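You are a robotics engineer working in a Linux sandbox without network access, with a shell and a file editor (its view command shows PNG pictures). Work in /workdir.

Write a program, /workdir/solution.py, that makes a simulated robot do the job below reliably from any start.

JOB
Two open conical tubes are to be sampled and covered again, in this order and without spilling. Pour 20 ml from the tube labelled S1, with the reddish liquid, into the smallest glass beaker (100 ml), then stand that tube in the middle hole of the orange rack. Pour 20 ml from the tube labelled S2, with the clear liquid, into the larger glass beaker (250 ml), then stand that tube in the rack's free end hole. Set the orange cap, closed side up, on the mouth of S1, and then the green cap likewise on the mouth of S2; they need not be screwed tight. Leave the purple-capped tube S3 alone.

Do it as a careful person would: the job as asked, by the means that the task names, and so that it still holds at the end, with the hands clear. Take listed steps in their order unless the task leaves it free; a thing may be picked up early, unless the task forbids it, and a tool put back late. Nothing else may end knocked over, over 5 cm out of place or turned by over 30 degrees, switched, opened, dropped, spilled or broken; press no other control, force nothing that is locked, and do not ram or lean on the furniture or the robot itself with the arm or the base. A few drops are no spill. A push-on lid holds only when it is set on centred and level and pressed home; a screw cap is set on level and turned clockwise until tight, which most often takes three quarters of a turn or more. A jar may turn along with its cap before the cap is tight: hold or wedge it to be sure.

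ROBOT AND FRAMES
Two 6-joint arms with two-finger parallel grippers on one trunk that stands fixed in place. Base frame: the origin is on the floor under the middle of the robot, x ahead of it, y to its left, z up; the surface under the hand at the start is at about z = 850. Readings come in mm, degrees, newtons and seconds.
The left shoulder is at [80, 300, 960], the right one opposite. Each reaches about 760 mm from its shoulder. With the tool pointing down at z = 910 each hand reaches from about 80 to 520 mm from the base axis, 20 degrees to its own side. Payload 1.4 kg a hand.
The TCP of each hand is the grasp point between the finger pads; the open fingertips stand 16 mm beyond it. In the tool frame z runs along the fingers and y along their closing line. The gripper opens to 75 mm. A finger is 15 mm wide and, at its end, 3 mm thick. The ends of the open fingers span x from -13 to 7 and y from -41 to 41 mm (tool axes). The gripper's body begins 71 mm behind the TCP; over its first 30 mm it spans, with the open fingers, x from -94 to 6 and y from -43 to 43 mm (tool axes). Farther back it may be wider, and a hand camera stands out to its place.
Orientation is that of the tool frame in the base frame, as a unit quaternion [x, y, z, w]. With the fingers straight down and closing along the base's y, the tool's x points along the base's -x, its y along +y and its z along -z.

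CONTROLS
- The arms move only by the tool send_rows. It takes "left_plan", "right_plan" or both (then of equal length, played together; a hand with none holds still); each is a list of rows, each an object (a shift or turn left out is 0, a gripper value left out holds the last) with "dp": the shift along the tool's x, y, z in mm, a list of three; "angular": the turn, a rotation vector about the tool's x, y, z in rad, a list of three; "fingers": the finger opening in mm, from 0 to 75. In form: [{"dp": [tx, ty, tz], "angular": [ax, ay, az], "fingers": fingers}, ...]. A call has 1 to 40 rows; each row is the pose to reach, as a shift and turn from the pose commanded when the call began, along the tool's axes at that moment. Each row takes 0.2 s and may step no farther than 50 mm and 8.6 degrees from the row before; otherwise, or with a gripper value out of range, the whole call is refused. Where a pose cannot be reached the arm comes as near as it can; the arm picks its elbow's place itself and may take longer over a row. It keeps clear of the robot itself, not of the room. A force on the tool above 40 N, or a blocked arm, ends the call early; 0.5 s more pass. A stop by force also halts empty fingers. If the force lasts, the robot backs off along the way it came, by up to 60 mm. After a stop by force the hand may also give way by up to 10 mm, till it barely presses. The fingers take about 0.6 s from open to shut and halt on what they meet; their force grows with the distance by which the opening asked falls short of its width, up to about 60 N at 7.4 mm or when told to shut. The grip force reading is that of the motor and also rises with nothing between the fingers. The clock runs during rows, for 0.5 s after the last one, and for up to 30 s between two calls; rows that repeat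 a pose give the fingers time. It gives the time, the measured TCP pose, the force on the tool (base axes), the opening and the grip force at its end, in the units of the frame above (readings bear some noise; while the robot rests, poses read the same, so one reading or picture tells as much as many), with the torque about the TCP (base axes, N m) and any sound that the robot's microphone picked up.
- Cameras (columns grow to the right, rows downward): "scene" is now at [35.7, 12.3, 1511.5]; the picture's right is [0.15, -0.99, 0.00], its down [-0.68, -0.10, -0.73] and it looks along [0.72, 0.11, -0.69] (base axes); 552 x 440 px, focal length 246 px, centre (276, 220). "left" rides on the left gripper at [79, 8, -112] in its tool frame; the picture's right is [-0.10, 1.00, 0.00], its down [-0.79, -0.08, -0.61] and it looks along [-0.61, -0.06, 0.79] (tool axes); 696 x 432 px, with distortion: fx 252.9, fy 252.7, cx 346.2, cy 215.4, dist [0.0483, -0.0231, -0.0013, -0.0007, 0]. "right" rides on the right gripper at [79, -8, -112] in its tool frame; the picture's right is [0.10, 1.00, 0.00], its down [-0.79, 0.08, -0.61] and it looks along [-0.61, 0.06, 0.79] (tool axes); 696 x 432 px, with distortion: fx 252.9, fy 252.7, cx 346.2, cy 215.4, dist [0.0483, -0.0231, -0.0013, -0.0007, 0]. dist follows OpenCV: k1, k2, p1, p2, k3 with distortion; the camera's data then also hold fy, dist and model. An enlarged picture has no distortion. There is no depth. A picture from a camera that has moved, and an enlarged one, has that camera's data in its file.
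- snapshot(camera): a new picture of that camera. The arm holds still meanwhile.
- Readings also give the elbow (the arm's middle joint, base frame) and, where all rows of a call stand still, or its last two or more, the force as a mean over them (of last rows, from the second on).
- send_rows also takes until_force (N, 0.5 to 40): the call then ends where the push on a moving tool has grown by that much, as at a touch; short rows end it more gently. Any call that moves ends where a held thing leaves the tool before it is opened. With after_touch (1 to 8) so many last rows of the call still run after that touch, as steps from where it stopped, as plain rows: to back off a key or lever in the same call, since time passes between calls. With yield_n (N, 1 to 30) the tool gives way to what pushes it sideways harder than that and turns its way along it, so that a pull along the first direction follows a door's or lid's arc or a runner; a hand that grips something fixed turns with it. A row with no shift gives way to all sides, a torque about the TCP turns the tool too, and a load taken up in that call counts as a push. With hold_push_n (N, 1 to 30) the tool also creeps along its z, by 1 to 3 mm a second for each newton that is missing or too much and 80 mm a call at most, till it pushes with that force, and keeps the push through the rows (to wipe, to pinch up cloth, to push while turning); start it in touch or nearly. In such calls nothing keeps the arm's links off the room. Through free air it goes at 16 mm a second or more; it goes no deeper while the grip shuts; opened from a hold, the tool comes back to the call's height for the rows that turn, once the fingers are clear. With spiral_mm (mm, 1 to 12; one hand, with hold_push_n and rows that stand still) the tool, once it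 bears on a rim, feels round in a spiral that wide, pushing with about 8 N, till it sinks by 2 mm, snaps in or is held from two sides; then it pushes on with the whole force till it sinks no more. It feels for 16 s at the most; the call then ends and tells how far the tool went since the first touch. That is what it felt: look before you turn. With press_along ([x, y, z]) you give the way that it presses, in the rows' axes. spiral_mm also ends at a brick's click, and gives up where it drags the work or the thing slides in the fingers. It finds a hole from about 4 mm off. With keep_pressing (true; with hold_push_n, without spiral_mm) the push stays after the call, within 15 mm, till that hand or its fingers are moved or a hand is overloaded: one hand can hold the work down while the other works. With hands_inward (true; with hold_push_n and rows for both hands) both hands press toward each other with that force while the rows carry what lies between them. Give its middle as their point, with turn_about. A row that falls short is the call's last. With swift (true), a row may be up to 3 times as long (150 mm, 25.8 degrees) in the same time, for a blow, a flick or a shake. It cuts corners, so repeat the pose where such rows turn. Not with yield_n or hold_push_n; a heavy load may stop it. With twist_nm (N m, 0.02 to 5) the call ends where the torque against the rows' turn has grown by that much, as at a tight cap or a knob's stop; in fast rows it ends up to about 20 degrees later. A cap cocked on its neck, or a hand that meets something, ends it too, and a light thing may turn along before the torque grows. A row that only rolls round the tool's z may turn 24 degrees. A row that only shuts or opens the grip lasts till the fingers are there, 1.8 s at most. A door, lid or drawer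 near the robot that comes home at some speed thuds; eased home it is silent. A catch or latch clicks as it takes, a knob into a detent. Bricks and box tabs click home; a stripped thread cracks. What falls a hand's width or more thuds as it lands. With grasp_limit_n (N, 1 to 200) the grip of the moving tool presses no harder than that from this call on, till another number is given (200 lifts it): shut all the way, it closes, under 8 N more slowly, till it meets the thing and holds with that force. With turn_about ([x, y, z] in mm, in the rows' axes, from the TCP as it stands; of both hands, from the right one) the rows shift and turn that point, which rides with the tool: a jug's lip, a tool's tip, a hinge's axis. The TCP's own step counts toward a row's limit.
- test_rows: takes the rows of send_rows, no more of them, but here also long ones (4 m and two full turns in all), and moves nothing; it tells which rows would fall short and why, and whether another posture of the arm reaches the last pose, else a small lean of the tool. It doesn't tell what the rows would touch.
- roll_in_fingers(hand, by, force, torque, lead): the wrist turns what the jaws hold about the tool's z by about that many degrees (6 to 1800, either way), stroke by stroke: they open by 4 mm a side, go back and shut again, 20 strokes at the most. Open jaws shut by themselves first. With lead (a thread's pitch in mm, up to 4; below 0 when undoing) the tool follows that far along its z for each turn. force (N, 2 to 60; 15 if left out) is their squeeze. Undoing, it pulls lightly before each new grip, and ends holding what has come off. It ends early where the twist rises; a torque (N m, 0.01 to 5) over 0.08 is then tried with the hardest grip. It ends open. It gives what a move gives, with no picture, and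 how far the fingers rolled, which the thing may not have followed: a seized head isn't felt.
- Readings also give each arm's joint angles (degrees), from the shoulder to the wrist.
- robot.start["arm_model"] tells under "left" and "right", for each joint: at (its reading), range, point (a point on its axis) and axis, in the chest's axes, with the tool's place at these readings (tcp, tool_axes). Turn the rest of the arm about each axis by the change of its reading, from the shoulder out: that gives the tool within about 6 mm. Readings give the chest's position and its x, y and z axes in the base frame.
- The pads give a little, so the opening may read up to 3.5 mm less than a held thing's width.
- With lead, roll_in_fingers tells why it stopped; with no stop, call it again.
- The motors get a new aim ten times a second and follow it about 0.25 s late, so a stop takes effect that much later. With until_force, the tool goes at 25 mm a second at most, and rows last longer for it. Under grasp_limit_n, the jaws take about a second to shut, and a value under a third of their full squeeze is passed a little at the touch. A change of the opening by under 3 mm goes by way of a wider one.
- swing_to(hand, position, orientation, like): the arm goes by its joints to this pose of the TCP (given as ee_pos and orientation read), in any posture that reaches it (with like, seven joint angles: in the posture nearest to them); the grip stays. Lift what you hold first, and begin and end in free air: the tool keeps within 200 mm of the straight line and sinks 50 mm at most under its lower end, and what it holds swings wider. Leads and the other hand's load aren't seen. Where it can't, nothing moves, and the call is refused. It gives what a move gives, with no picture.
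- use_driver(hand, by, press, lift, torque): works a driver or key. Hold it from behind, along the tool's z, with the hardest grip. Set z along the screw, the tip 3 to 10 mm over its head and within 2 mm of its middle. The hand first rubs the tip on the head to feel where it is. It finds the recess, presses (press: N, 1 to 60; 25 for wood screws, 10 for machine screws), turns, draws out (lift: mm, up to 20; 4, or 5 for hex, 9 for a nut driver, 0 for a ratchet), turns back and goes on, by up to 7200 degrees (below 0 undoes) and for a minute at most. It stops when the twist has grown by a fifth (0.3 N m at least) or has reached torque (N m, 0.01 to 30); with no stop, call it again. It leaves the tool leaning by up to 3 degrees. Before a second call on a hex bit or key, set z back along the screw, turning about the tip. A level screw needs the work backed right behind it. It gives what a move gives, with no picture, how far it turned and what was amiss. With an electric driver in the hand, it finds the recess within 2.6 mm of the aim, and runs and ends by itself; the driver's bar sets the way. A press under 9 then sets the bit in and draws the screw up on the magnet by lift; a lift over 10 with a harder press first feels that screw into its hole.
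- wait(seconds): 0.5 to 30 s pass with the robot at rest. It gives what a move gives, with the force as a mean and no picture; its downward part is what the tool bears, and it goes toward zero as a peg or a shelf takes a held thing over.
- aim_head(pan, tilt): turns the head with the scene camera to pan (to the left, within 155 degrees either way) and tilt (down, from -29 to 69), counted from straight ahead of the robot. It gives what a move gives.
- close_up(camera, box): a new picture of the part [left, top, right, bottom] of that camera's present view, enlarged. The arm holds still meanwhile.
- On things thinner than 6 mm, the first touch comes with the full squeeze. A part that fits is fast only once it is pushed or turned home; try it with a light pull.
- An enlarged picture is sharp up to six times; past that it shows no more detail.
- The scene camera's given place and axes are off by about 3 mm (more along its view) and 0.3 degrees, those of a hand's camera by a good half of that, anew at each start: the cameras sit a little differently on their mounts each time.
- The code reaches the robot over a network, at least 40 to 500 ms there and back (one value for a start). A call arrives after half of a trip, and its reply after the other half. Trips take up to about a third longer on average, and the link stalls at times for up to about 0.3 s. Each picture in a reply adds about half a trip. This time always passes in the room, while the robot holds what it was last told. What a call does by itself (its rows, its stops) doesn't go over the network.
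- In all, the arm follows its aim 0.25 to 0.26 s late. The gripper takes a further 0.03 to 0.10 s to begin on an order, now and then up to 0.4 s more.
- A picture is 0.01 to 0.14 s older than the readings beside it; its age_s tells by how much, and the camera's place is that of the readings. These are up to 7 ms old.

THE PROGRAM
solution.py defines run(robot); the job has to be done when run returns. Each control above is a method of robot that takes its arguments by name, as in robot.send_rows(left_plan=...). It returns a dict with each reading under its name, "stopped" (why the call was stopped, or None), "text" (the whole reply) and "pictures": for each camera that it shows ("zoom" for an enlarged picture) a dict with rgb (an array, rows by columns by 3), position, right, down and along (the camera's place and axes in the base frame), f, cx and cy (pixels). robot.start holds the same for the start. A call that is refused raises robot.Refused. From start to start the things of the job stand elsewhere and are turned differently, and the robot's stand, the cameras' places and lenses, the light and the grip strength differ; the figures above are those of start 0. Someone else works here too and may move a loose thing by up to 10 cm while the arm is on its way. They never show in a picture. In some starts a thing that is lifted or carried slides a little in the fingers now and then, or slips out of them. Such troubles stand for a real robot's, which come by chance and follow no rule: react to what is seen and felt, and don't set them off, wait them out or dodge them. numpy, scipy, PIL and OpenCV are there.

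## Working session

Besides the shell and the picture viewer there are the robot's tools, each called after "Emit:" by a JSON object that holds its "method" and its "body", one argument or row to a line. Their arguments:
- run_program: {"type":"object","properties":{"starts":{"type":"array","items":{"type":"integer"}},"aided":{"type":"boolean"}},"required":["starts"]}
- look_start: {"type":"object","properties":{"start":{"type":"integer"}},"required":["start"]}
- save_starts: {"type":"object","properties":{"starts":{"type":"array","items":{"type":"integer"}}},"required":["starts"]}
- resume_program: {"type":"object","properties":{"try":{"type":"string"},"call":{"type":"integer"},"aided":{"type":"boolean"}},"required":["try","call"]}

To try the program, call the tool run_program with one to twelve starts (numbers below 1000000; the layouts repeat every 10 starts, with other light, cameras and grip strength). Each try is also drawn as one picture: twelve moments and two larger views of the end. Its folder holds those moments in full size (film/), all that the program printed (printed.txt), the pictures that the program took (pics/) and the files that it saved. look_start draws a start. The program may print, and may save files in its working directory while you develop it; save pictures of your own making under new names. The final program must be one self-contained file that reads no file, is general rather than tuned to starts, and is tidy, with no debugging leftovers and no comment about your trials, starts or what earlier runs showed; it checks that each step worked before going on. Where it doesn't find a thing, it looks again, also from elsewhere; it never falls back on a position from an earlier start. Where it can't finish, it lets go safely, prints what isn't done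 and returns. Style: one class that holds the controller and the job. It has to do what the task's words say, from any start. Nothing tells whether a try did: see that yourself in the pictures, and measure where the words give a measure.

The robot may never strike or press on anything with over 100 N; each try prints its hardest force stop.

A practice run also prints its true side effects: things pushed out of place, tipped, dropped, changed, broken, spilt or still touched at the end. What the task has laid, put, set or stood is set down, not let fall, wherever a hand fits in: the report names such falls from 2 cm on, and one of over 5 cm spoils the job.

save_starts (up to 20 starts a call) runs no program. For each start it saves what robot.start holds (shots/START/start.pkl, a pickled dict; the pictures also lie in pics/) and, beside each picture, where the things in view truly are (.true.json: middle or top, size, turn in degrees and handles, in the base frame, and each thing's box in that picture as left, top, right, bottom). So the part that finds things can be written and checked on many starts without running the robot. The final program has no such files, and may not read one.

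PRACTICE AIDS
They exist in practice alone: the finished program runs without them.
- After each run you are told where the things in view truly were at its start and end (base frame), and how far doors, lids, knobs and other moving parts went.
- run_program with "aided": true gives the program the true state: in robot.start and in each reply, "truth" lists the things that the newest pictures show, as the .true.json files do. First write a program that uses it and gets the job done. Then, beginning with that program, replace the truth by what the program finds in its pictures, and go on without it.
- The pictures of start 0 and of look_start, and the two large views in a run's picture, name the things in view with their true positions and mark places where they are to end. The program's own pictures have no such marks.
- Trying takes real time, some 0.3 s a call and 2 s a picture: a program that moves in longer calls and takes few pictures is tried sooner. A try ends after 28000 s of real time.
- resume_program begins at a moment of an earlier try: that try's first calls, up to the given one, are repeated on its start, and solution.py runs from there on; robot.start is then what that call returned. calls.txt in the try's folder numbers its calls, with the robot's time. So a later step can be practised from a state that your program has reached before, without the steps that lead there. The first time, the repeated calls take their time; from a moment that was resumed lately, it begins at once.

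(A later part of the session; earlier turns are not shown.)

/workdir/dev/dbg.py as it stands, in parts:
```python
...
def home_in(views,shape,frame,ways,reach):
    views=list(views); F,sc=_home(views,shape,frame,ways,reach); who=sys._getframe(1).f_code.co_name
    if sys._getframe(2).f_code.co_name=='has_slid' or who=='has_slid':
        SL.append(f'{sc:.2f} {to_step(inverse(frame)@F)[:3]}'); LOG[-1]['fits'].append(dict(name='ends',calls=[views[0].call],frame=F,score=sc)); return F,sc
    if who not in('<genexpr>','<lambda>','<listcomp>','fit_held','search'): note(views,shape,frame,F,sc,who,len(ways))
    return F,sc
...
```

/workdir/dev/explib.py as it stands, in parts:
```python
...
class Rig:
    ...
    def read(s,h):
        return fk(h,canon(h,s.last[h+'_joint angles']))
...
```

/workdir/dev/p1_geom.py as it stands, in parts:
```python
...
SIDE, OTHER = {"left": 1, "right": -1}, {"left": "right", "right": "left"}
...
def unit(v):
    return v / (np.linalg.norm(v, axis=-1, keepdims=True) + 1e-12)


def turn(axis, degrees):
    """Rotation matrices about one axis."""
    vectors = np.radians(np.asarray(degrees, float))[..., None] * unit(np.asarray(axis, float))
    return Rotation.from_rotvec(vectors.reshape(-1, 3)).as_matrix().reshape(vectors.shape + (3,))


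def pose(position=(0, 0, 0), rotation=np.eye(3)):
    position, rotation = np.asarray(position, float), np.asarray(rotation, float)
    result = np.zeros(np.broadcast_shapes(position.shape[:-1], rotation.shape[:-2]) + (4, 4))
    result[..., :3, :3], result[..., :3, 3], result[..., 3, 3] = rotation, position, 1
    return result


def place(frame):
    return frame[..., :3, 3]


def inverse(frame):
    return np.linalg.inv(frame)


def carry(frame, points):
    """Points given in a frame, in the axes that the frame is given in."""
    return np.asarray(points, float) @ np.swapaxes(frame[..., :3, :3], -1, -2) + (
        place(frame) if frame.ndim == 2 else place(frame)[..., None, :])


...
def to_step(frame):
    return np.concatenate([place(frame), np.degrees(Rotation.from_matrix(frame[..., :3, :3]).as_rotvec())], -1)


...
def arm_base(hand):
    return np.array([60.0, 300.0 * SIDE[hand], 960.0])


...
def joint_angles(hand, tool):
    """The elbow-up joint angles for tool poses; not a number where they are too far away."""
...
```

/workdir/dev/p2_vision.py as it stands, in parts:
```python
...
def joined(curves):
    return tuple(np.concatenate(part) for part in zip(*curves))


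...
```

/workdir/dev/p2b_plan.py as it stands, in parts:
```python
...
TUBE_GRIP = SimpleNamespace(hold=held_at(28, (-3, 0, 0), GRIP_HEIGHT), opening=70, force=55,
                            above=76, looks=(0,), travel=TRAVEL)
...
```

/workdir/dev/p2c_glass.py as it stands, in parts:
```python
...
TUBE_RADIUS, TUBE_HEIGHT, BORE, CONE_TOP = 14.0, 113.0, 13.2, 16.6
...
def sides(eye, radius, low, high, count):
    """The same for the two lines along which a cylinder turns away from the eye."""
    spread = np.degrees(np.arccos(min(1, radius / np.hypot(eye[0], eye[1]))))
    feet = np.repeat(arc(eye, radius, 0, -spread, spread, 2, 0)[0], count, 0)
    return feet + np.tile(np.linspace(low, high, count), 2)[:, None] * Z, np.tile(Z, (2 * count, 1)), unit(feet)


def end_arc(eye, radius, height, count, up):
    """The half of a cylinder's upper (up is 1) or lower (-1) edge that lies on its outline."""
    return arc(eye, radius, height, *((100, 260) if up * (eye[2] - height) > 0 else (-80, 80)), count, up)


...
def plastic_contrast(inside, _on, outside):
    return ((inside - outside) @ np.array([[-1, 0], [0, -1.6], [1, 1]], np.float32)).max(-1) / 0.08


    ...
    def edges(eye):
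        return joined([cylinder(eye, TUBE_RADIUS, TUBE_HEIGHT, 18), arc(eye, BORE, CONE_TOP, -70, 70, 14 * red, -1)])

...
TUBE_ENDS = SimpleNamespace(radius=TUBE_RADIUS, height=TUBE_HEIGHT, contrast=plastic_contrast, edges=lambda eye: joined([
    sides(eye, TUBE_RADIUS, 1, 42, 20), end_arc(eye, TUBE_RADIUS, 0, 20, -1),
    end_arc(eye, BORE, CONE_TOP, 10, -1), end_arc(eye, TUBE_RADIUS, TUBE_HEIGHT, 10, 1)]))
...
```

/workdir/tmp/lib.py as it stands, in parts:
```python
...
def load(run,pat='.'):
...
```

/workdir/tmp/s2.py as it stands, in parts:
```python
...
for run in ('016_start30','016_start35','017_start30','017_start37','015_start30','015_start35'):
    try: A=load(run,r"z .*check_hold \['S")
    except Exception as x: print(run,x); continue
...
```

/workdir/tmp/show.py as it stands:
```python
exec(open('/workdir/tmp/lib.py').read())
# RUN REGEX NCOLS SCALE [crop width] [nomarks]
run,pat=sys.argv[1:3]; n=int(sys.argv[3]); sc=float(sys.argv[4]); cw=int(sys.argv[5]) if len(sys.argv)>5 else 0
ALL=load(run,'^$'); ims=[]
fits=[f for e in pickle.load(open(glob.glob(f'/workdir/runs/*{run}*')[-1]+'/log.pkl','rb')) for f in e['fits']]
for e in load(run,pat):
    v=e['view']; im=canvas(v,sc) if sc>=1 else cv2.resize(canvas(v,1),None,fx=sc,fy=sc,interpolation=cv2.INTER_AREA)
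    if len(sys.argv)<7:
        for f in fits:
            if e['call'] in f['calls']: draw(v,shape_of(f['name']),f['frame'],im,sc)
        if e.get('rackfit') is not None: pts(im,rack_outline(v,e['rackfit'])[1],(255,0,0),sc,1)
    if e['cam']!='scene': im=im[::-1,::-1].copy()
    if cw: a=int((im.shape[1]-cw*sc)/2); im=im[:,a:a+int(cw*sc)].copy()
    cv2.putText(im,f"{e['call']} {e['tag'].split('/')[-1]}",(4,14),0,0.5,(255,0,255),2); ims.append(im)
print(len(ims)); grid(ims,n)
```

```bash
cd /workdir; cat runs/018_start35/printed.txt | head -110 | cut -c1-130
```

```text
10 7 find_rack (183, 0.87) [ 5.7 -1.7 -0.  -0.   0.   0.4]
35 calib left 6 [  0.2  -0.9   0.3   2.5  -3.   -1.4   9.5 -11.8  -3.6   3.1   0.4  -3.9  -0.1  -0.1  -0.1]
61 calib right 6 [ -0.   -0.7   0.4  -3.7   1.1  -1.5 -14.9   2.2   2.    1.8  -0.7  -2.4  -0.5   0.1   0.1]
73 48 spot r S1 0.72 d [-6.2 -1.6 -0.7] err [-1.7 -4.5 -0.2] 0 
79 51 spot r S1 0.70 d [ 1.4  2.7 -0.7] err [-0.8 -1.7 -0.9] 0 
92 take right S1 True 26.6 59.0
92 LEVEL [40, 48] 66.3 0.33 ['66.5', '65.9']
101 65 swing 0.76 [ 5.5  9.8 -1. ]
101 61 HOLD 0.78 [-1.1 -0.4 -1.3] [ 1.2 -1.4] err [-11.1 -74.6 -30.5] 1 45.2
104 pour plan 6 [654.4 -94.5 958.5] 19 72
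116 74 spot r small beaker 0.54 d [-4.1 -5.2] err [-0.7 -6.8 -0.8] 0 
116 75 slid? False 0.57 [ 3.  -0.4 -0.9] 0.58 [ 1.3 -0.3 -0.1]
129 tipped 82.5 [ 1.  -3.4  0.6] 82
134 POUR 82.7 reached 82.5
145 86 swing 0.72 [ 4.9 14.1  0.4]
145 82 HOLD 0.77 [ 0.3 -0.4  2. ] [ 1.2 -1. ] err [ -6.6 -72.  -35.6] 2 45.9
145 LEVEL [82, 84] 40.5 0.40 ['40.4', '40.6']
153 89 spot r small beaker 0.51 d [-0.4 -1.6] err [-1.1 -8.4 -0.8] 0 
153 90 slid? False 0.53 [ 4.  -0.6 -1.5] 0.55 [-1.7 -0.1  0.4]
164 tipped 85.1 [ 2.4 -1.4 -0.1] 85
170 POUR 85.3 reached 85.1
180 101 swing 0.69 [ 5.3 12.6 -0.3]
180 97 HOLD 0.74 [ 1.8 -0.3  5. ] [ 1.2 -1.3] err [ -5.3 -73.2 -41. ] 2 46.0
180 LEVEL [97, 99] 29.5 0.44 ['29.6', '29.5']
20.1 ml of S1 are in the small beaker.
193 110 held l S1 0.59 d [-4.1  0.8  1.4 -1.3 -0.3] err [ 2.7 -2.4 -0.4] 0 1.0
193    miss [-0.2 -2.  21.8]
202 120 held l S1 0.58 d [-1.7 -0.7  1.8  1.1 -0.3] err [ 2.  -2.8  1.6] 1 0.9
202    miss [ 0.6 -1.3  4.8]
211 130 held l S1 0.58 d [ 0.4  0.5 -1.   0.1 -0.2] err [ 2.3 -2.3  0.3] 1 1.7
211    miss [-0.7  2.1  2.5]
221 142 held l S1 0.59 d [-0.5 -0.2  0.3 -0.5  0.1] err [ 1.3 -2.6  0.2] 2 2.0
221    miss [ 1.3 -1.9  3.4]
230 152 held l S1 0.61 d [ 0.4  0.1  0.6 -0.1 -0.5] err [ 1.6 -2.8  0.9] 4 3.3
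230    miss [-0.1  0.5  5.2]
234 ENTER 10.2 [-3.3, -3.3, -0.8]
259 165 swing 0.63 [ 7.9 17.9 -1. ]
259 161 HOLD 0.48 [-11.4  -0.1  18.7] [ 0.4 -3.5] err [ -3.  -74.1 -22.6] 2 43.4
276 TROUBLE the tube keeps sliding in the fingers
279 174 find_rack (185, 0.88) [ 1.1  3.  -0.  -0.   0.  -0.1]
286 181 spot r S1 0.75 d [-6.5 -0.9 -0.4] err [-1.9 -3.6  0.1] 0 
292 184 spot r S1 0.71 d [ 1.9  0.2 -1. ] err [-0.1 -3.  -0.9] 0 
303 take right S1 True 26.3 58.9
315 199 held l S1 0.64 d [-0.3 -0.8  3.1  0.3 -1. ] err [ 2.5 -2.6  1.5] 1 1.2
315    miss [ 1.3  2.3 23.7]
322 206 held l S1 0.63 d [-0.2 -0.1 -0.5  0.1 -0.3] err [ 3.  -2.2 -0.5] 1 0.7
322    miss [0.7 0.4 2.8]
328 214 held l S1 0.64 d [-0.5  0.5  0.3 -0.2 -0.1] err [ 2.  -1.7  0.1] 1 1.0
328    miss [0.1 0.  5.3]
333 ENTER 4.3 [1.1, -0.5, 0.5]
364 227 inspect l top 0.96 d [-1.2  0.1 -7.  -0.1 -2.9] err [ 3.7 -1.8 -6.7] 0 2.9
364 INSPECT S1 (array([ 2.5,  0. , -6.9]), np.float64(2.9))
372 239 spot l S2 0.77 d [-4.6 -0.8  0.1] err [0.2 1.7 0.6] 0 
378 242 spot l S2 0.67 d [ 0.4  0.4 -0.1] err [0.7 1.7 0.5] 0 
388 take left S2 True 27.0 58.9
388 LEVEL [236, 239] 75.5 0.65 ['75.0', '75.6']
399 253 swing 0.77 [-7.2 12.2 -1.6]
399 249 HOLD 0.71 [ 0.9 -0.1  0.4] [-0.3 -1.5] err [ -7.4  95.  -36.3] 1 45.7
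402 pour plan 15 [548.   84.2 983.5] -24 -56
414 262 spot l large beaker 0.54 d [-0.5  1.8] err [ 1.5 -0.  -0.2] 0 
414 263 slid? False 0.78 [-3.4  0.2  1.2] 0.73 [-1.7  0.1  0.4]
426 tipped 80.0 [ 3.8 -0.3  0.6] 80
431 POUR 80.2 reached 80.0
442 274 swing 0.78 [10.7 -4.5  2.6]
442 270 HOLD 0.70 [ 1.8 -0.   3. ] [-0.3  1.1] err [ -6.8  92.2 -36.5] 1 47.6
442 LEVEL [270, 272] 52.9 0.53 ['53.2', '52.7']
450 277 spot l large beaker 0.46 d [-0.4  0.3] err [ 1.2  0.3 -0.2] 0 
450 278 slid? False 0.77 [-4.2  0.2  1.5] 0.73 [-1.1  0.2  0.2]
461 tipped 83.4 [ 4.2 -1.1  0.6] 83
466 POUR 83.6 reached 83.4
477 289 swing 0.75 [ 5.3  2.7 -0.3]
477 285 HOLD 0.65 [ 4.4 -0.5  5.5] [-0.3  0.8] err [ -2.8  91.4 -41.7] 1 47.4
477 LEVEL [285, 287] 39.0 0.58 ['38.9', '37.8']
20.0 ml of S2 are in the large beaker.
488 298 held l S2 0.61 d [-3.4  0.2  2.   0.4  4.7] err [ 4.5 -3.1 -0.5] 2 5.2
488    miss [-6.8  3.9 24. ]
495 306 held l S2 0.66 d [-6.2  0.3  1.1 -0.2 -4.2] err [ 2.5 -0.7 -0.2] 3 4.2
495    miss [1.6 1.5 5.2]
505 317 held l S2 0.64 d [-0.2  0.1  0.1 -0.3  0.2] err [ 2.1 -0.3 -0. ] 3 4.0
505    miss [-0.8 -1.2  4.3]
508 322 held l S2 0.66 d [-0.2 -0.1 -0.3  0.2 -0.2] err [2.4 0.1 0.1] 3 4.1
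508    miss [ 0.2 -0.2  4.5]
512 ENTER 7.2 [-1.1, 0.1, 0.9]
527 331 find_rack (160, 0.75) [ 2.6  4.2 -0.  -0.   0.  -0.8]
543 335 inspect l top 0.94 d [ 0.   0.6 -5.8 -0.8 -0.5] err [ 1.6 -1.2 -5.5] 0 1.0
543 INSPECT S2 (array([ 0.7, -0.4, -5.8]), np.float64(1.0))
552 347 spot l orange cap 0.83 d [-1.4 -2.7 -1.1] err [ 0.1 -1.9 -1.3] 0 
556 350 spot l orange cap 0.84 d [-0.  -0.3  1.1] err [-0.2 -2.  -0.1] 0 
558 352 spot l orange cap 0.82 d [-0.4  0.1 -0.3] err [-0.3 -1.7 -0.4] 0 
570 take left orange cap True 34.4 15.3
578 362 held l orange cap 0.66 d [-0.5 -0.2  1.7  0.4  0.9] err [ 1.7 -1.7  1.1] 1 1.6
578 362 see_load l top 0.95 d [-1.9 -0.8] err [ 2.7 -1.5  0.3] 0 
578    miss [ 2.   0.9 23.6]
584 369 held l orange cap 0.66 d [ 0.1  0.1  0.2 -0.5 -0.3] err [ 1.5 -1.7  0.4] 1 1.3
584 369 see_load l top 0.92 d [-1.9 -1. ] err [ 2.8 -1.8  0.3] 0 
584    miss [0.8 0.1 3.9]
588 375 held l orange cap 0.66 d [-0.4  0.1  0.1 -0.1  0.4] err [ 1.3 -2.4  0.3] 1 0.8
588 375 see_load l top 0.92 d [-1.9 -1. ] err [ 2.7 -1.7  0.3] 0 
588    miss [-0.4  0.4  4.8]
592 ENTER -1.6 [-1.9, 1.7, 3.7]
611 390 held l orange cap 0.70 d [ 0.1 -0.1 -5.2  0.1  0.9] err [ 1.2 -2.2  1.5] 1 1.5
611 390 see_load l top 0.95 d [-1.9 -0.8] err [ 2.8 -1.5  0.3] 0 
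611    miss [ 1.4  1.4 15.9]
615 395 held l orange cap 0.71 d [ 0.1 -0.  -0.  -0.2 -0.5] err [ 1.  -1.5  1. ] 0 0.7
615 395 see_load l top 0.92 d [-2. -1.] err [ 2.7 -1.7  0.3] 0 
615    miss [0.4 0.1 4.4]
619 ENTER -0.8 [-2.4, 2.1, 2.1]
638 410 held l orange cap 0.70 d [ 0.2 -0.1 -0.1 -0.1  0.7] err [ 1.9 -2.1  0.9] 1 1.0
638 410 see_load l top 0.94 d [-1.6 -0.9] err [ 3.1 -1.6  0.3] 0 
638    miss [ 0.8  0.6 21.3]
```

```bash
cd /workdir; cat runs/018_start30/printed.txt | head -92 | cut -c1-130
```

```text
10 7 find_rack (184, 0.88) [ 5.9  0.6 -0.   0.   0.  -0.2]
36 calib left 6 [ 0.  -0.8  0.9  2.8 -1.3 -4.  15.9  1.5 -1.6  3.4  1.5 -3.2 -0.3 -0.  -0.1]
61 calib right 6 [-0.7 -0.7  0.2  1.7 -0.8 -1.4  6.6  6.8 -1.9  2.  -0.8 -1.9 -0.4 -0.   0. ]
74 48 spot r S1 0.79 d [-2.4  0.3  0.6] err [-0.5  1.8  1.1] 0 
79 51 spot r S1 0.69 d [-0.7 -0.6 -0.3] err [-1.1  1.   0.9] 0 
90 take right S1 True 26.7 60.3
90 LEVEL [40, 48] 66.7 0.33 ['66.9', '66.5']
100 62 swing 0.77 [ 7.9 13.4 -1.5]
100 58 HOLD 0.78 [-0.7  0.6  1.8] [ 0.1 -1.6] err [ -5.1 -90.6 -30.7] 1 44.9
103 pour plan 15 [ 660.1 -111.   958.5] 17 -56
115 71 spot r small beaker 0.36 d [-0.6 -1.1] err [ 1.5  0.9 -0.8] 0 
115 72 slid? False 0.77 [-0.1 -0.1 -0.1] 0.77 [-0.  -0.1 -0.2]
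128 tipped 82.4 [1.1 2.6 2.4] 84
133 POUR 82.6 reached 82.4
144 83 swing 0.79 [-1.   3.7  1.1]
144 79 HOLD 0.79 [-0.3  0.3  2. ] [ 0.1 -0.5] err [ -7.1 -92.9 -35.3] 1 46.0
144 LEVEL [79, 81] 33.2 0.40 ['33.1', '33.2']
153 86 spot r small beaker 0.53 d [-0.6  0.4] err [ 0.9  1.3 -0.8] 0 
153 87 slid? False 0.78 [ 0.1 -0.1 -0.1] 0.78 [ 0.  -0.  -0.2]
164 tipped 83.5 [1.4 1.4 2.1] 84
169 POUR 83.8 reached 83.5
180 98 swing 0.78 [ 4.7  9.5 -1. ]
180 94 HOLD 0.80 [-0.5  0.2  1.8] [ 0.1 -1.5] err [ -9.8 -92.3 -36.8] 1 45.5
180 LEVEL [94, 96] 33.0 0.45 ['33.1', '33.0']
18.5 ml of S1 are in the small beaker.
193 107 held l S1 0.60 d [-0.1 -0.5 -0.1  0.7  0.4] err [ 3.1  2.3 -0.1] 2 1.3
193    miss [ 0.5  3.3 19.1]
197 113 held l S1 0.57 d [-0.3 -0.   0.1 -0.   0. ] err [3.  2.6 0.1] 1 0.5
197    miss [ 1.1 -0.9  3.3]
210 127 held l S1 0.59 d [0.8 0.1 0.2 0.1 1.2] err [ 2.7  2.7 -0.5] 3 2.9
210    miss [-0.7  3.2  5.8]
213 132 held l S1 0.58 d [-0.2  0.  -0.  -0.  -0.4] err [2.9 2.9 0.4] 3 2.7
213    miss [ 0.7 -0.7  4.7]
218 ENTER 6.2 [-0.6, 0.3, 1.7]
234 141 find_rack (167, 0.79) [ 2.8 -1.  -0.   0.   0.  -0.1]
249 145 inspect l top 0.97 d [-1.6  1.8 -6.4  0.1 -0.9] err [ 1.9  3.6 -6.1] 0 0.9
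249 INSPECT S1 (array([-0.5,  2. , -6.4]), np.float64(0.9))
257 157 spot l S2 0.73 d [-2.6 -1.4 -0.3] err [0.6 2.1 0.2] 0 
263 160 spot l S2 0.63 d [-0.5 -0.1 -1.1] err [ 0.1  2.1 -0.9] 0 
274 take left S2 True 27.7 59.9
274 LEVEL [154, 157] 75.3 0.64 ['75.3', '75.0']
283 171 swing 0.75 [-3.3  9.2 -0.5]
283 167 HOLD 0.73 [-0.6  0.2 -0.2] [-0.1 -0.7] err [ -4.8  74.9 -30.8] 1 45.9
286 pour plan 15 [543.8  13.2 983.5] -31 48
298 180 spot l large beaker 0.60 d [-2.8 -0.2] err [ 0.1  1.9 -0.2] 0 
298 181 slid? False 0.76 [-0.3 -0.3 -0.1] 0.76 [-0.3 -0.3 -0.2]
311 tipped 80.2 [1.7 1.1 0.1] 81
316 POUR 80.3 reached 80.2
326 192 swing 0.75 [-2.   8.4 -0.2]
326 188 HOLD 0.74 [-0.9 -0.2 -0.3] [-0.1 -0.8] err [ -8.8  72.2 -33.1] 0 46.2
326 LEVEL [188, 190] 47.6 0.64 ['47.7', '47.6']
335 195 spot l large beaker 0.68 d [-0.  -0.3] err [ 0.   1.7 -0.2] 0 
335 196 slid? False 0.77 [-0.7 -0.2  0.1] 0.78 [-0.7 -0.2  0.1]
345 tipped 82.3 [1.  1.  0.5] 83
351 POUR 82.5 reached 82.3
361 207 swing 0.75 [-5.4 11.3 -0.7]
361 203 HOLD 0.75 [-1.2 -0.3 -0.3] [-0.1 -1.5] err [ -9.7  72.  -32.8] 1 45.2
361 LEVEL [203, 205] 37.9 0.75 ['38.0', '37.5']
20.5 ml of S2 are in the large beaker.
373 216 held l S2 0.72 d [-0.5  0.1  0.   0.1  0.4] err [2.3 3.4 0.8] 2 0.8
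373    miss [-1.1  0.9 23. ]
382 226 held l S2 0.69 d [ 0.3 -0.   0.1 -0.2  0.1] err [2.4 4.2 0.5] 1 0.8
382    miss [0.1 0.1 3.7]
386 ENTER 8.0 [-2.0, 1.1, -0.1]
417 239 inspect l top 0.96 d [-1.   1.5 -4.5  1.2 -0.9] err [ 3.   4.4 -4.2] 0 1.5
417 INSPECT S2 (array([ 0.1,  3. , -4.5]), np.float64(1.5))
426 251 spot l orange cap 0.82 d [-0.9 -2.5 -1.1] err [ 1.2  2.7 -1.3] 0 
430 254 spot l orange cap 0.83 d [0.1 0.2 0.1] err [ 1.4  2.7 -1.3] 0 
432 256 spot l orange cap 0.81 d [-0.5 -0.1  0.2] err [ 1.1  3.1 -1.1] 0 
444 take left orange cap True 34.2 15.3
451 266 held l orange cap 0.65 d [ 0.6 -0.5  2.9  0.8  0.8] err [0.9 3.  1.4] 1 1.6
451 266 see_load l top 0.93 d [-1.6  1.8] err [1.8 3.4 0.3] 0 
451    miss [ 2.  -1.2 21.8]
464 279 held l orange cap 0.71 d [ 0.2 -0.  -0.1 -0.5 -0.3] err [1.6 2.4 0.6] 2 1.5
464 279 see_load l top 0.89 d [-1.9  1.6] err [1.5 3.2 0.3] 0 
464    miss [-0.1  0.2  4. ]
468 ENTER -0.6 [-3.4, 2.5, 0.7]
488 294 held l orange cap 0.62 d [-0.3  0.1  0.   0.8  0.2] err [1.2 3.4 1.4] 0 1.3
488 294 see_load l top 0.94 d [-1.6  1.8] err [1.8 3.3 0.3] 0 
488    miss [ 1.4 -1.8 20.8]
500 307 held l orange cap 0.70 d [ 0.2 -0.   0.1 -0.7 -0. ] err [1.6 2.7 0.8] 2 0.9
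500 307 see_load l top 0.89 d [-1.8  1.6] err [1.7 3.1 0.3] 0 
500    miss [0.9 0.5 5.2]
508 316 held l orange cap 0.71 d [-0.1  0.   0.1 -0.3 -0.1] err [1.4 2.3 0.6] 3 2.1
508 316 see_load l top 0.89 d [-1.8  1.4] err [1.6 3.  0.3] 0 
508    miss [-0.4 -0.9  4. ]
517 327 held l orange cap 0.71 d [ 0.1  0.  -0.1  0.2  0.1] err [0.8 2.3 0.6] 2 1.6
517 327 see_load l top 0.89 d [-1.9  1.5] err [1.5 3.1 0.3] 0 
517    miss [ 0.1 -0.9  4. ]
521 ENTER -0.8 [1.3, 0.1, 3.6]
541 342 held l orange cap 0.64 d [-0.1  0.  -0.   0.5  0. ] err [0.8 3.1 1.3] 0 1.1
541 342 see_load l top 0.93 d [-1.7  1.5] err [1.7 3.1 0.3] 0 
```

View /workdir/runs/018_start35/film.png

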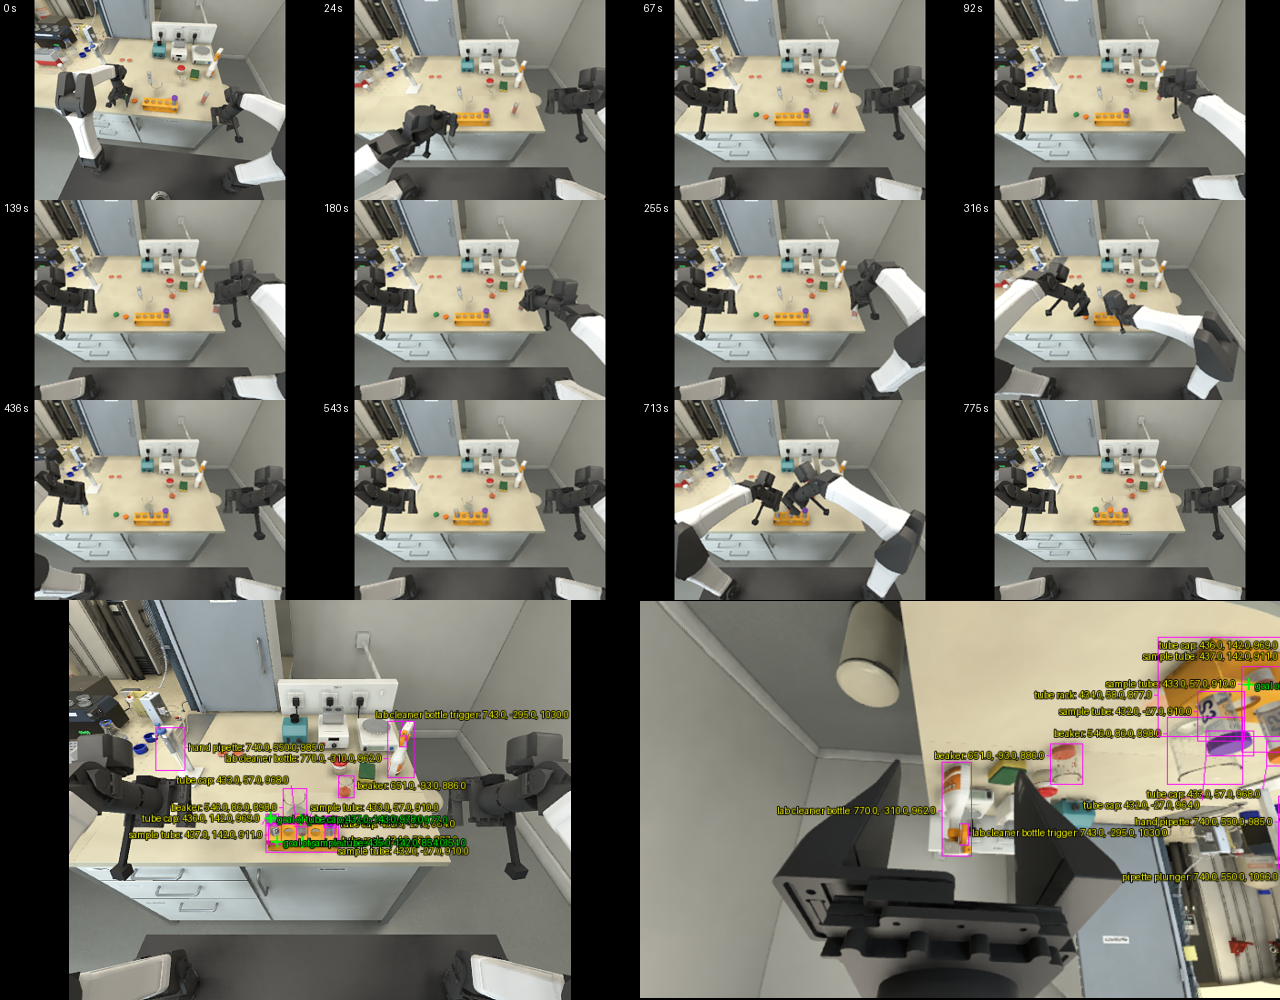

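```bash
cd /workdir; cp -r dev old/dev_018; python3 tmp/show.py 018_start35 '^(375|377|378|395|397|398|419|421|422|463|465|466) .* z ' 4 0.65 0; head -c 1500 runs/018_start35/calls.txt; sed -n '150,162p' runs/018_start35/calls.txt | cut -c1-250
```

```text
8
1 1.9 s send_rows
2 4.3 s send_rows
3 6.2 s send_rows
4 8.7 s send_rows
5 9.9 s aim_head
6 10.1 s snapshot
7 10.4 s close_up
8 13.1 s send_rows
9 13.3 s snapshot
10 15.5 s send_rows
11 15.7 s snapshot
12 19.6 s send_rows
13 19.7 s snapshot
14 23.6 s send_rows
15 23.8 s snapshot
16 27.6 s send_rows
17 27.8 s snapshot
18 32.1 s send_rows
19 32.2 s snapshot
20 34.9 s send_rows
21 35.0 s close_up
22 38.4 s send_rows
23 38.6 s snapshot
24 40.9 s send_rows
25 41.1 s snapshot
26 45.0 s send_rows
27 45.1 s snapshot
28 49.0 s send_rows
29 49.2 s snapshot
30 53.2 s send_rows
31 53.4 s snapshot
32 57.6 s send_rows
33 57.8 s snapshot
34 60.9 s send_rows
35 61.0 s close_up
36 61.3 s close_up
37 61.7 s close_up
38 61.9 s close_up
39 62.1 s close_up
40 63.8 s close_up
41 64.9 s close_up
42 65.8 s close_up
43 66.7 s close_up
44 67.5 s close_up
45 68.4 s close_up
46 71.0 s send_rows
47 73.1 s send_rows
48 73.3 s close_up
49 76.0 s send_rows
50 78.7 s send_rows
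51 78.8 s close_up
52 80.1 s send_rows
53 81.2 s send_rows
54 82.2 s send_rows
55 83.3 s send_rows
56 85.2 s send_rows
57 86.7 s send_rows
58 88.8 s send_rows
59 92.5 s send_rows
60 95.0 s send_rows
61 95.1 s close_up
62 97.3 s send_rows
63 97.5 s close_up
64 100.8 s send_rows
65 101.0 s close_up
66 104.2 s send_rows
67 104.3 s close_up
68 104.7 s close_up
69 104.9 s close_up
70 105.2 s close_up
71 106.3 s close_up
72 112.5 s send_rows
73 116.3 s send_rows
74 116.5 s close_up
75 116.8 s close_up
76 119.7 s send_rows
77 125.8 s send_rows150 230.0 s send_rows
151 230.1 s snapshot
152 230.4 s close_up
153 230.7 s snapshot
154 231.0 s close_up
155 234.4 s send_rows
156 237.5 s send_rows
157 242.4 s send_rows
158 245.9 s send_rows
159 250.6 s send_rows
160 252.6 s send_rows
161 252.8 s close_up
162 255.0 s send_rows
```

View /workdir/tmp/m.png

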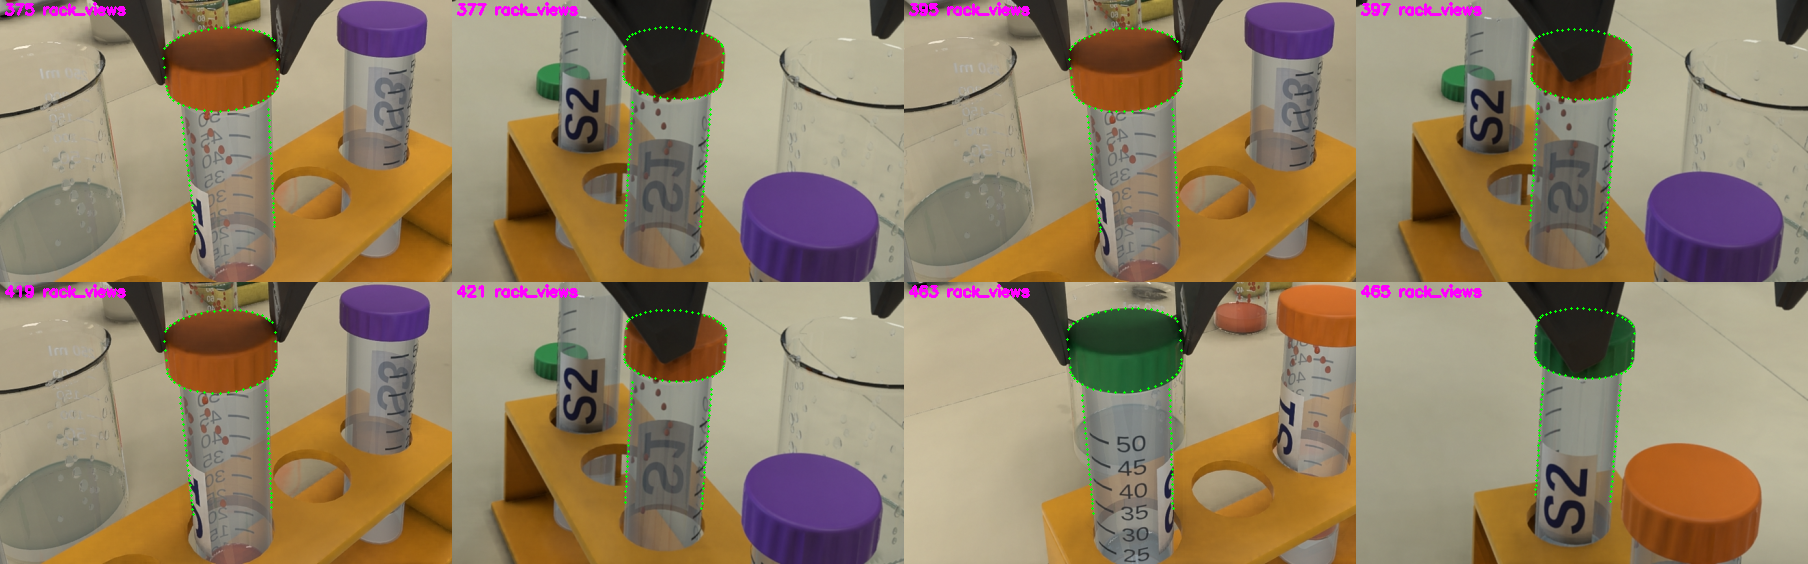

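```bash
cd /workdir; cat > tmp/t.py <<'E'
exec(open('/workdir/tmp/lib.py').read())
for run in sys.argv[1:]:
    L=pickle.load(open(glob.glob(f'/workdir/runs/*{run}*')[-1]+'/log.pkl','rb')); prev=None
    for e in L:
        if 'see_load' in e['tag'] and e['fits']:
            h=next(h for h in SIDE if e['load'][h]); F=e['fits'][0]['frame']; T=e['tool'][h]
            if prev and e['call']-prev[0]<16 and prev[3]==e['load'][h]:
                c,F0,T0,_=prev; H=inverse(T0)@F0
                dq=joint_angles(h,T)-joint_angles(h,T0); m=place(T@H)-place(F0); t=place(F)-place(F0)
                r=unit((place(T)-arm_base(h))*[1,1,0]); A=np.array([r,np.cross(Z,r),Z])
                print(e['call'],h[0],e['load'][h][:6].ljust(6),'dq',dq.round(2),'model',(A@m).round(1),'true-model',(A@(t-m)).round(1))
            prev=e['call'],F,T,e['load'][h]
E
python3 tmp/t.py 018_start35 018_start30 016_start30
```

```text
120 r S1     dq [-0.29  1.53  2.21 -3.55 -1.28 -0.32] model [  1.3   1.3 -18.6] true-model [-0.3 -1.3  1.6]
130 r S1     dq [-0.16  0.18 -0.18  0.19 -0.32  0.95] model [ 0.6  1.3 -0.9] true-model [ 0.8  2.  -1.4]
142 r S1     dq [ 0.38  0.09 -0.21  0.12  0.06 -3.07] model [-0.7 -2.   0.4] true-model [-0.6 -2.3  0.5]
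152 r S1     dq [ 0.54  0.35 -0.8   0.72 -0.17 -1.66] model [0.7 2.7 0.7] true-model [-0.   0.   1.1]
206 r S1     dq [-0.02  1.41  2.05 -2.36 -0.38 -0.84] model [ -2.7  -0.5 -20. ] true-model [ 1.1 -0.5 -1. ]
214 r S1     dq [ 0.04 -0.38 -0.05  0.4  -0.    0.01] model [-1.   0.3  2.3] true-model [ 0.2 -0.1  0.2]
306 l S2     dq [ -0.27   1.29   8.02 -14.38   0.02   0.5 ] model [  7.9  -1.1 -18.9] true-model [0.7 2.3 0.2]
317 l S2     dq [ 0.09  0.06 -0.06  0.33  0.08 -1.27] model [-0.9 -1.8 -1.2] true-model [-0.2 -1.6  0.3]
322 l S2     dq [ 0.07  0.02  0.04 -0.14  0.23  0.87] model [0.3 1.2 0.1] true-model [0.3 0.1 0.1]
369 l orange dq [-0.16 -1.41  6.62 -6.16  0.49  1.5 ] model [ -0.8  -1.5 -19.3] true-model [ 0.5 -0.  -0.4]
375 l orange dq [ 0.07 -0.11  0.03  0.2   0.16 -0.37] model [-1.  -0.3  0.3] true-model [-0.2 -0.1  0.6]
390 l orange dq [-0.12  0.49 -4.51  4.09 -1.24 -1.42] model [ 1.   1.8 16.9] true-model [-0.2  0.3 -5.7]
395 l orange dq [-0.04 -1.27  4.71 -4.56  0.4  -0.28] model [  0.   -1.9 -11.4] true-model [-0.1  0.1 -0.1]
410 l orange dq [ 0.    0.91 -5.23  4.9  -0.16  0.28] model [ 0.4  0.8 16.8] true-model [-0.   0.1  0.1]
419 l orange dq [-0.05 -1.42  6.25 -5.89 -0.07 -0.58] model [ -0.5  -0.7 -17.4] true-model [ 0.5 -0.7 -0. ]
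463 l green  dq [-0.04 -1.05  5.6  -5.89 -0.12 -0.21] model [  1.2  -0.1 -17. ] true-model [ 0.1 -0.5 -0.3]
478 l green  dq [-0.46  0.51 -5.14  5.13 -0.95  0.31] model [-0.1  0.1 19.2] true-model [0.1 0.1 0.7]
486 l green  dq [-0.24 -1.22  6.26 -6.24 -0.03  2.21] model [ -0.2   0.3 -19.2] true-model [ 0.1  1.  -0.7]
491 l green  dq [-0.04 -0.07 -0.08  0.09  0.01 -0.88] model [-0.1 -1.1  0.8] true-model [-0.1 -0.4 -0.2]
113 r S1     dq [ 0.05  0.57  3.38 -4.3   0.65 -0.24] model [ -1.8  -2.4 -15.2] true-model [-0.  -1.3 -0.6]
127 r S1     dq [-0.24 -0.32  0.14 -0.17  0.08  2.35] model [1.3 1.9 2. ] true-model [-0.5  2.5  0.5]
132 r S1     dq [-0.41  0.    0.07  0.26 -0.09 -0.09] model [-1.4 -3.2 -1.4] true-model [ 0.4 -0.8  0.3]
226 l S2     dq [-0.01  1.48  3.4  -5.27 -0.04 -0.3 ] model [  1.5  -0.5 -19.3] true-model [ 0.   0.6 -0. ]
279 l orange dq [ 0.48 -1.67  6.81 -4.99  1.04 -1.33] model [ -2.7  -0.2 -17.9] true-model [ 0.  -0.6  0.1]
294 l orange dq [-0.48  0.68 -4.86  3.37 -0.67  1.5 ] model [ 2.7 -0.9 17.6] true-model [-0.1  0.8 -0.7]
307 l orange dq [ 0.54 -2.18  7.56 -5.96  1.38 -0.01] model [ -1.9   0.4 -16.7] true-model [-0.1  0.7  1. ]
316 l orange dq [ 0.06  0.32 -0.39  0.34  0.07 -1.87] model [ 0.  -1.2 -0.9] true-model [ 0.  -0.7 -0.2]
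327 l orange dq [ 0.03  0.36 -0.79  0.65  0.11  0.67] model [0.2 0.5 0.6] true-model [ 0.  -0.2 -0.6]
342 l orange dq [-0.71  1.22 -6.11  4.52 -2.14  0.82] model [ 2.5  1.2 18.5] true-model [-0.1 -0.4  0.2]
357 l orange dq [-0.13 -2.22  8.02 -6.83  0.49  3.1 ] model [  0.1  -0.1 -17.7] true-model [0.2 1.7 0.6]
365 l orange dq [-0.04  0.38 -0.46  1.06 -0.05 -1.25] model [-2.7 -1.3 -2.3] true-model [-0.  -0.2 -0. ]
380 l orange dq [ 0.23  1.74 -6.73  5.    0.22 -1.96] model [ 3.1 -0.3 17.2] true-model [-0.3 -0.7 -0.3]
389 l orange dq [ 0.14 -2.32  7.57 -5.74  0.24  0.52] model [ -3.2   0.9 -16.1] true-model [-0.1 -0.3 -0.3]
434 l green  dq [-0.22 -1.6   6.7  -6.31  0.07 -0.09] model [ -0.4  -2.  -17.8] true-model [-0.2  1.  -0.4]
148 r S1     dq [ 0.06  0.12  4.81 -5.69 -0.4  -0.99] model [ -3.9  -0.2 -18.2] true-model [ 0.4 -0.4  0.3]
248 l S2     dq [-0.9   4.77 -4.24  4.56 -0.95  1.28] model [  2.3  -1.6 -20. ] true-model [0.5 0.6 0.3]
254 l S2     dq [-0.    0.01 -0.02  0.09  0.   -0.17] model [-0.2 -0.4 -0.2] true-model [-0.4 -0.1  0.4]
```

```bash
cd /workdir; python3 tmp/show.py 018_start35 '^(152|154|161|163|165|65|274|253) .* z ' 4 0.65 0; ls runs/018_start35/film
```

```text
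8
00_0s.png
01_24s.png
02_67s.png
03_92s.png
04_139s.png
05_180s.png
06_255s.png
07_316s.png
08_436s.png
09_543s.png
10_713s.png
11_775s.png
```

View /workdir/tmp/m.png

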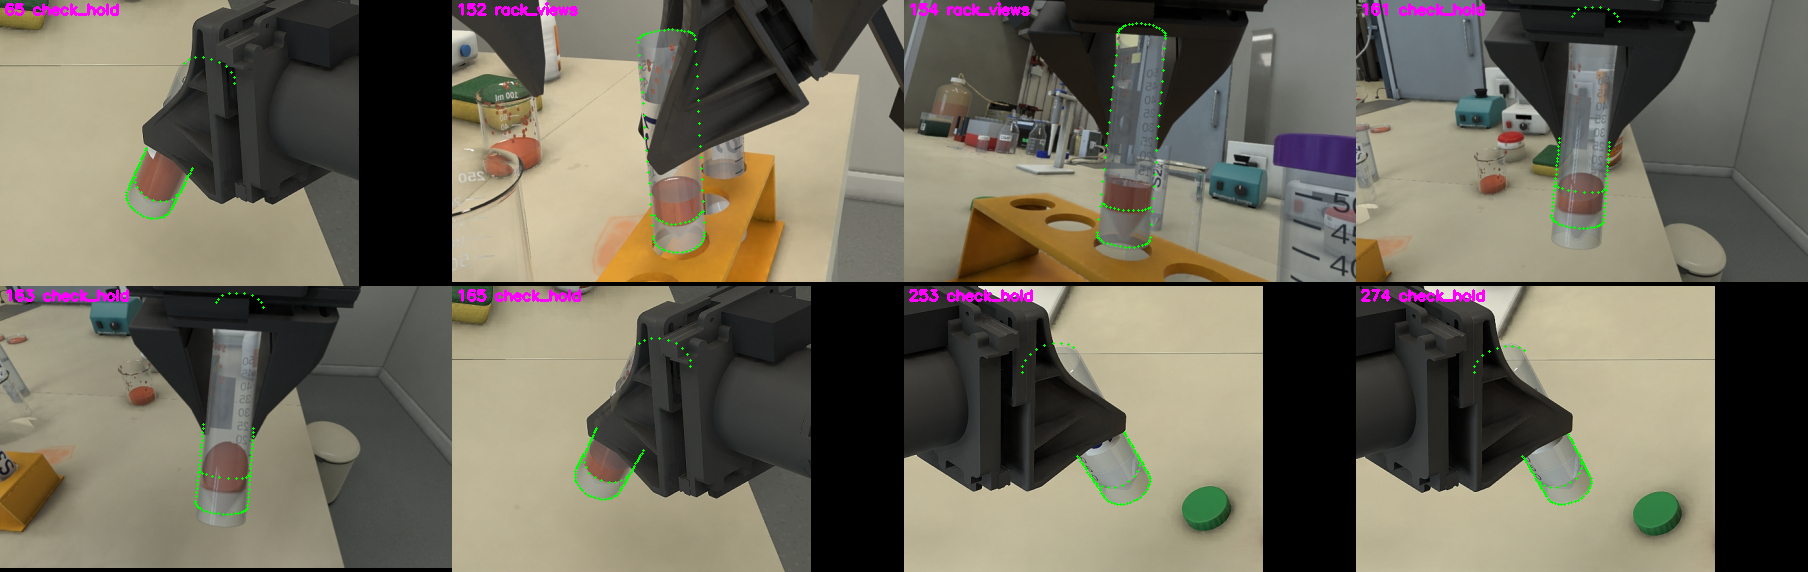

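```bash
cd /workdir; cat > tmp/s3.py <<'E'
exec(open('/workdir/tmp/lib.py').read())
def mk(edges,k=1): return SimpleNamespace(radius=14,height=113,contrast=lambda *a:plastic_contrast(*a)/k,edges=lambda eye: joined(edges(eye)))
SC=[mk(lambda e:[sides(e,14,1,42,20),end_arc(e,14,0,20,-1)]),
    mk(lambda e:[sides(e,14,1,36,20),sides(e,14,90,112,16),end_arc(e,14,0,14,-1)]),
    mk(lambda e:[sides(e,14,1,16,20),sides(e,14,90,112,16),end_arc(e,14,0,14,-1)],2)]
OW=[TUBE_ENDS,mk(lambda e:[sides(e,14,1,15,16),end_arc(e,14,0,20,-1),end_arc(e,BORE,CONE_TOP,8,-1),end_arc(e,14,113,8,1)]),
    mk(lambda e:[sides(e,14,1,15,16),end_arc(e,14,0,20,-1),end_arc(e,BORE,CONE_TOP,8,-1),end_arc(e,14,113,8,1)],2.5),
    mk(lambda e:[sides(e,14,1,15,16),end_arc(e,14,0,20,-1)],2.5)]
for run in sys.argv[1:]:
    A=load(run,r"z .*check_hold \['S")
    for k in range(0,len(A)-2,3):
        L=A[k:k+2]; e=A[k+2]; h=L[0]['cam']; T=e['tool'][h]@TUBE_GRIP.hold; o=''
        los=unit(carry(inverse(T),place(e['view'].frame))-30*Z); a=unit(np.cross(los,Z)); W=np.array([np.r_[a,0,0,0],np.r_[np.cross(los,a),0,0,0],[0,0,0,0,.7,0]])
        sw=[]
        for sh in SC:
            F,s=home_in([e['view']],sh,T,W,14); sw.append(to_step(inverse(T)@F)[4]); o+=f' {s:.2f} {sw[-1]:4.1f}'
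        mount=inverse(L[-1]['tool'][h])@L[-1]['view'].frame
        own=[SimpleNamespace(**{**vars(x['view']),'frame':mount}) for x in L]
        H0=TUBE_GRIP.hold@pose(rotation=turn(Y,sw[-1])); los=unit(carry(inverse(H0),place(mount))-8*Z); W=np.array([np.r_[np.cross(los,Y),0,0,0],np.r_[los*.7,0,0,0],[0,.5,0,0,0,0]])
        for sh in OW:
            H,s=home_in(own,sh,H0,W[:2],18); H,s=home_in(own,sh,H,W*[[.5],[2],[1]],4); D=inverse(TUBE_GRIP.hold)@H
            o+=f' | {s:.2f} {(carry(D,72*Z)-72*Z).round(1)}'.ljust(28)
        print(run[2:],L[0]['call'],L[0]['load'][h],o)
E
python3 tmp/s3.py 018_start30 018_start35
```

```text
8_start30 58 S1  0.87 -1.2 0.76 -1.4 0.58 -8.3 | 0.67 [-3.5  0.9  0. ]     | 0.67 [-8.7  0.8  2.5]     | 0.52 [-3.7  1.2 17.9]     | 0.64 [-3.5  1.3 17.8]    
8_start30 79 S1  0.87 -1.2 0.76 -1.0 0.59 -8.3 | 0.68 [-3.5  0.6 -0. ]     | 0.68 [-9.6  0.4  2.6]     | 0.53 [-4.2  0.9 18. ]     | 0.65 [-3.3  1.  17.8]    
8_start30 94 S1  0.87 -0.9 0.76 -1.1 0.61 -8.3 | 0.70 [-3.5  0.5 -0.1]     | 0.68 [-9.3  0.3  2.5]     | 0.54 [-3.5  0.9 17.9]     | 0.65 [-3.4  0.9 17.8]    
8_start30 167 S2  0.84 -0.7 0.66 -6.2 0.64 -6.2 | 0.68 [-2.4 -0.2 -1.4]     | 0.67 [-8.1  0.2  1. ]     | 0.40 [-3.9 -0.2 16.5]     | 0.49 [-4.  -0.2 16.5]    
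8_start30 188 S2  0.84 -1.1 0.68 -5.5 0.64 -4.8 | 0.71 [-2.  -0.4 -1.1]     | 0.68 [-5.8 -0.3  0.6]     | 0.40 [-1.9 -0.6 16.9]     | 0.48 [-1.9 -0.6 16.4]    
8_start30 203 S2  0.84 -0.6 0.69 -4.8 0.67 -5.1 | 0.71 [-2.  -0.7 -1.2]     | 0.68 [-6.5 -0.4  0.7]     | 0.42 [-2.4 -0.7 16.2]     | 0.48 [-2.3 -0.7 16.2]    
8_start35 61 S1  0.82 -1.1 0.64 -4.5 0.60 -4.8 | 0.78 [-2.4  0.9 -2. ]     | 0.77 [-2.6  0.9 -2. ]     | 0.52 [ 1.6  1.4 13.9]     | 0.64 [ 1.5  1.5 14. ]    
8_start35 82 S1  0.82 -2.9 0.75 -4.9 0.61 -4.7 | 0.78 [-2.3  0.8  1.9]     | 0.75 [-2.5  0.9  1.8]     | 0.52 [ 1.7  1.4 17.9]     | 0.64 [ 1.5  1.5 17.9]    
8_start35 97 S1  0.78 -2.2 0.73 -5.0 0.60 -4.5 | 0.75 [-3.7  0.6  6.1]     | 0.78 [-6.3  0.5  7. ]     | 0.42 [-3.7  0.8  6. ]     | 0.65 [ 2.5  1.3 21.6]    
8_start35 161 S1  0.73 -3.8 0.72 -5.0 0.56 -5.2 | 0.69 [-5.4  0.6 10.5]     | 0.67 [-6.3  0.6 10.6]     | 0.38 [-4.7  0.8 10.3]     | 0.57 [ 0.6  1.3 22. ]    
8_start35 249 S2  0.91 -1.2 0.79 -1.0 0.58 -7.9 | 0.68 [-3.6 -0.4 -0.2]     | 0.69 [-11.2  -0.1   2.9]  | 0.37 [-10.8  -0.1   2.8]  | 0.46 [-8.8 -0.2  1.9]    
8_start35 270 S2  0.89 -0.1 0.80  0.3 0.59 -6.5 | 0.70 [-10.3   0.    5.3]  | 0.72 [-10.7  -0.1   5.5]  | 0.40 [-10.5  -0.    5.5]  | 0.46 [-10.5  -0.    5.4] 
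8_start35 285 S2  0.87  0.7 0.79  1.2 0.58  1.1 | 0.72 [-2.8 -0.2  8.3]     | 0.71 [-3.  -0.1  8.3]     | 0.39 [-2.9 -0.1  8.3]     | 0.48 [-2.6 -0.1  8.1]    
```

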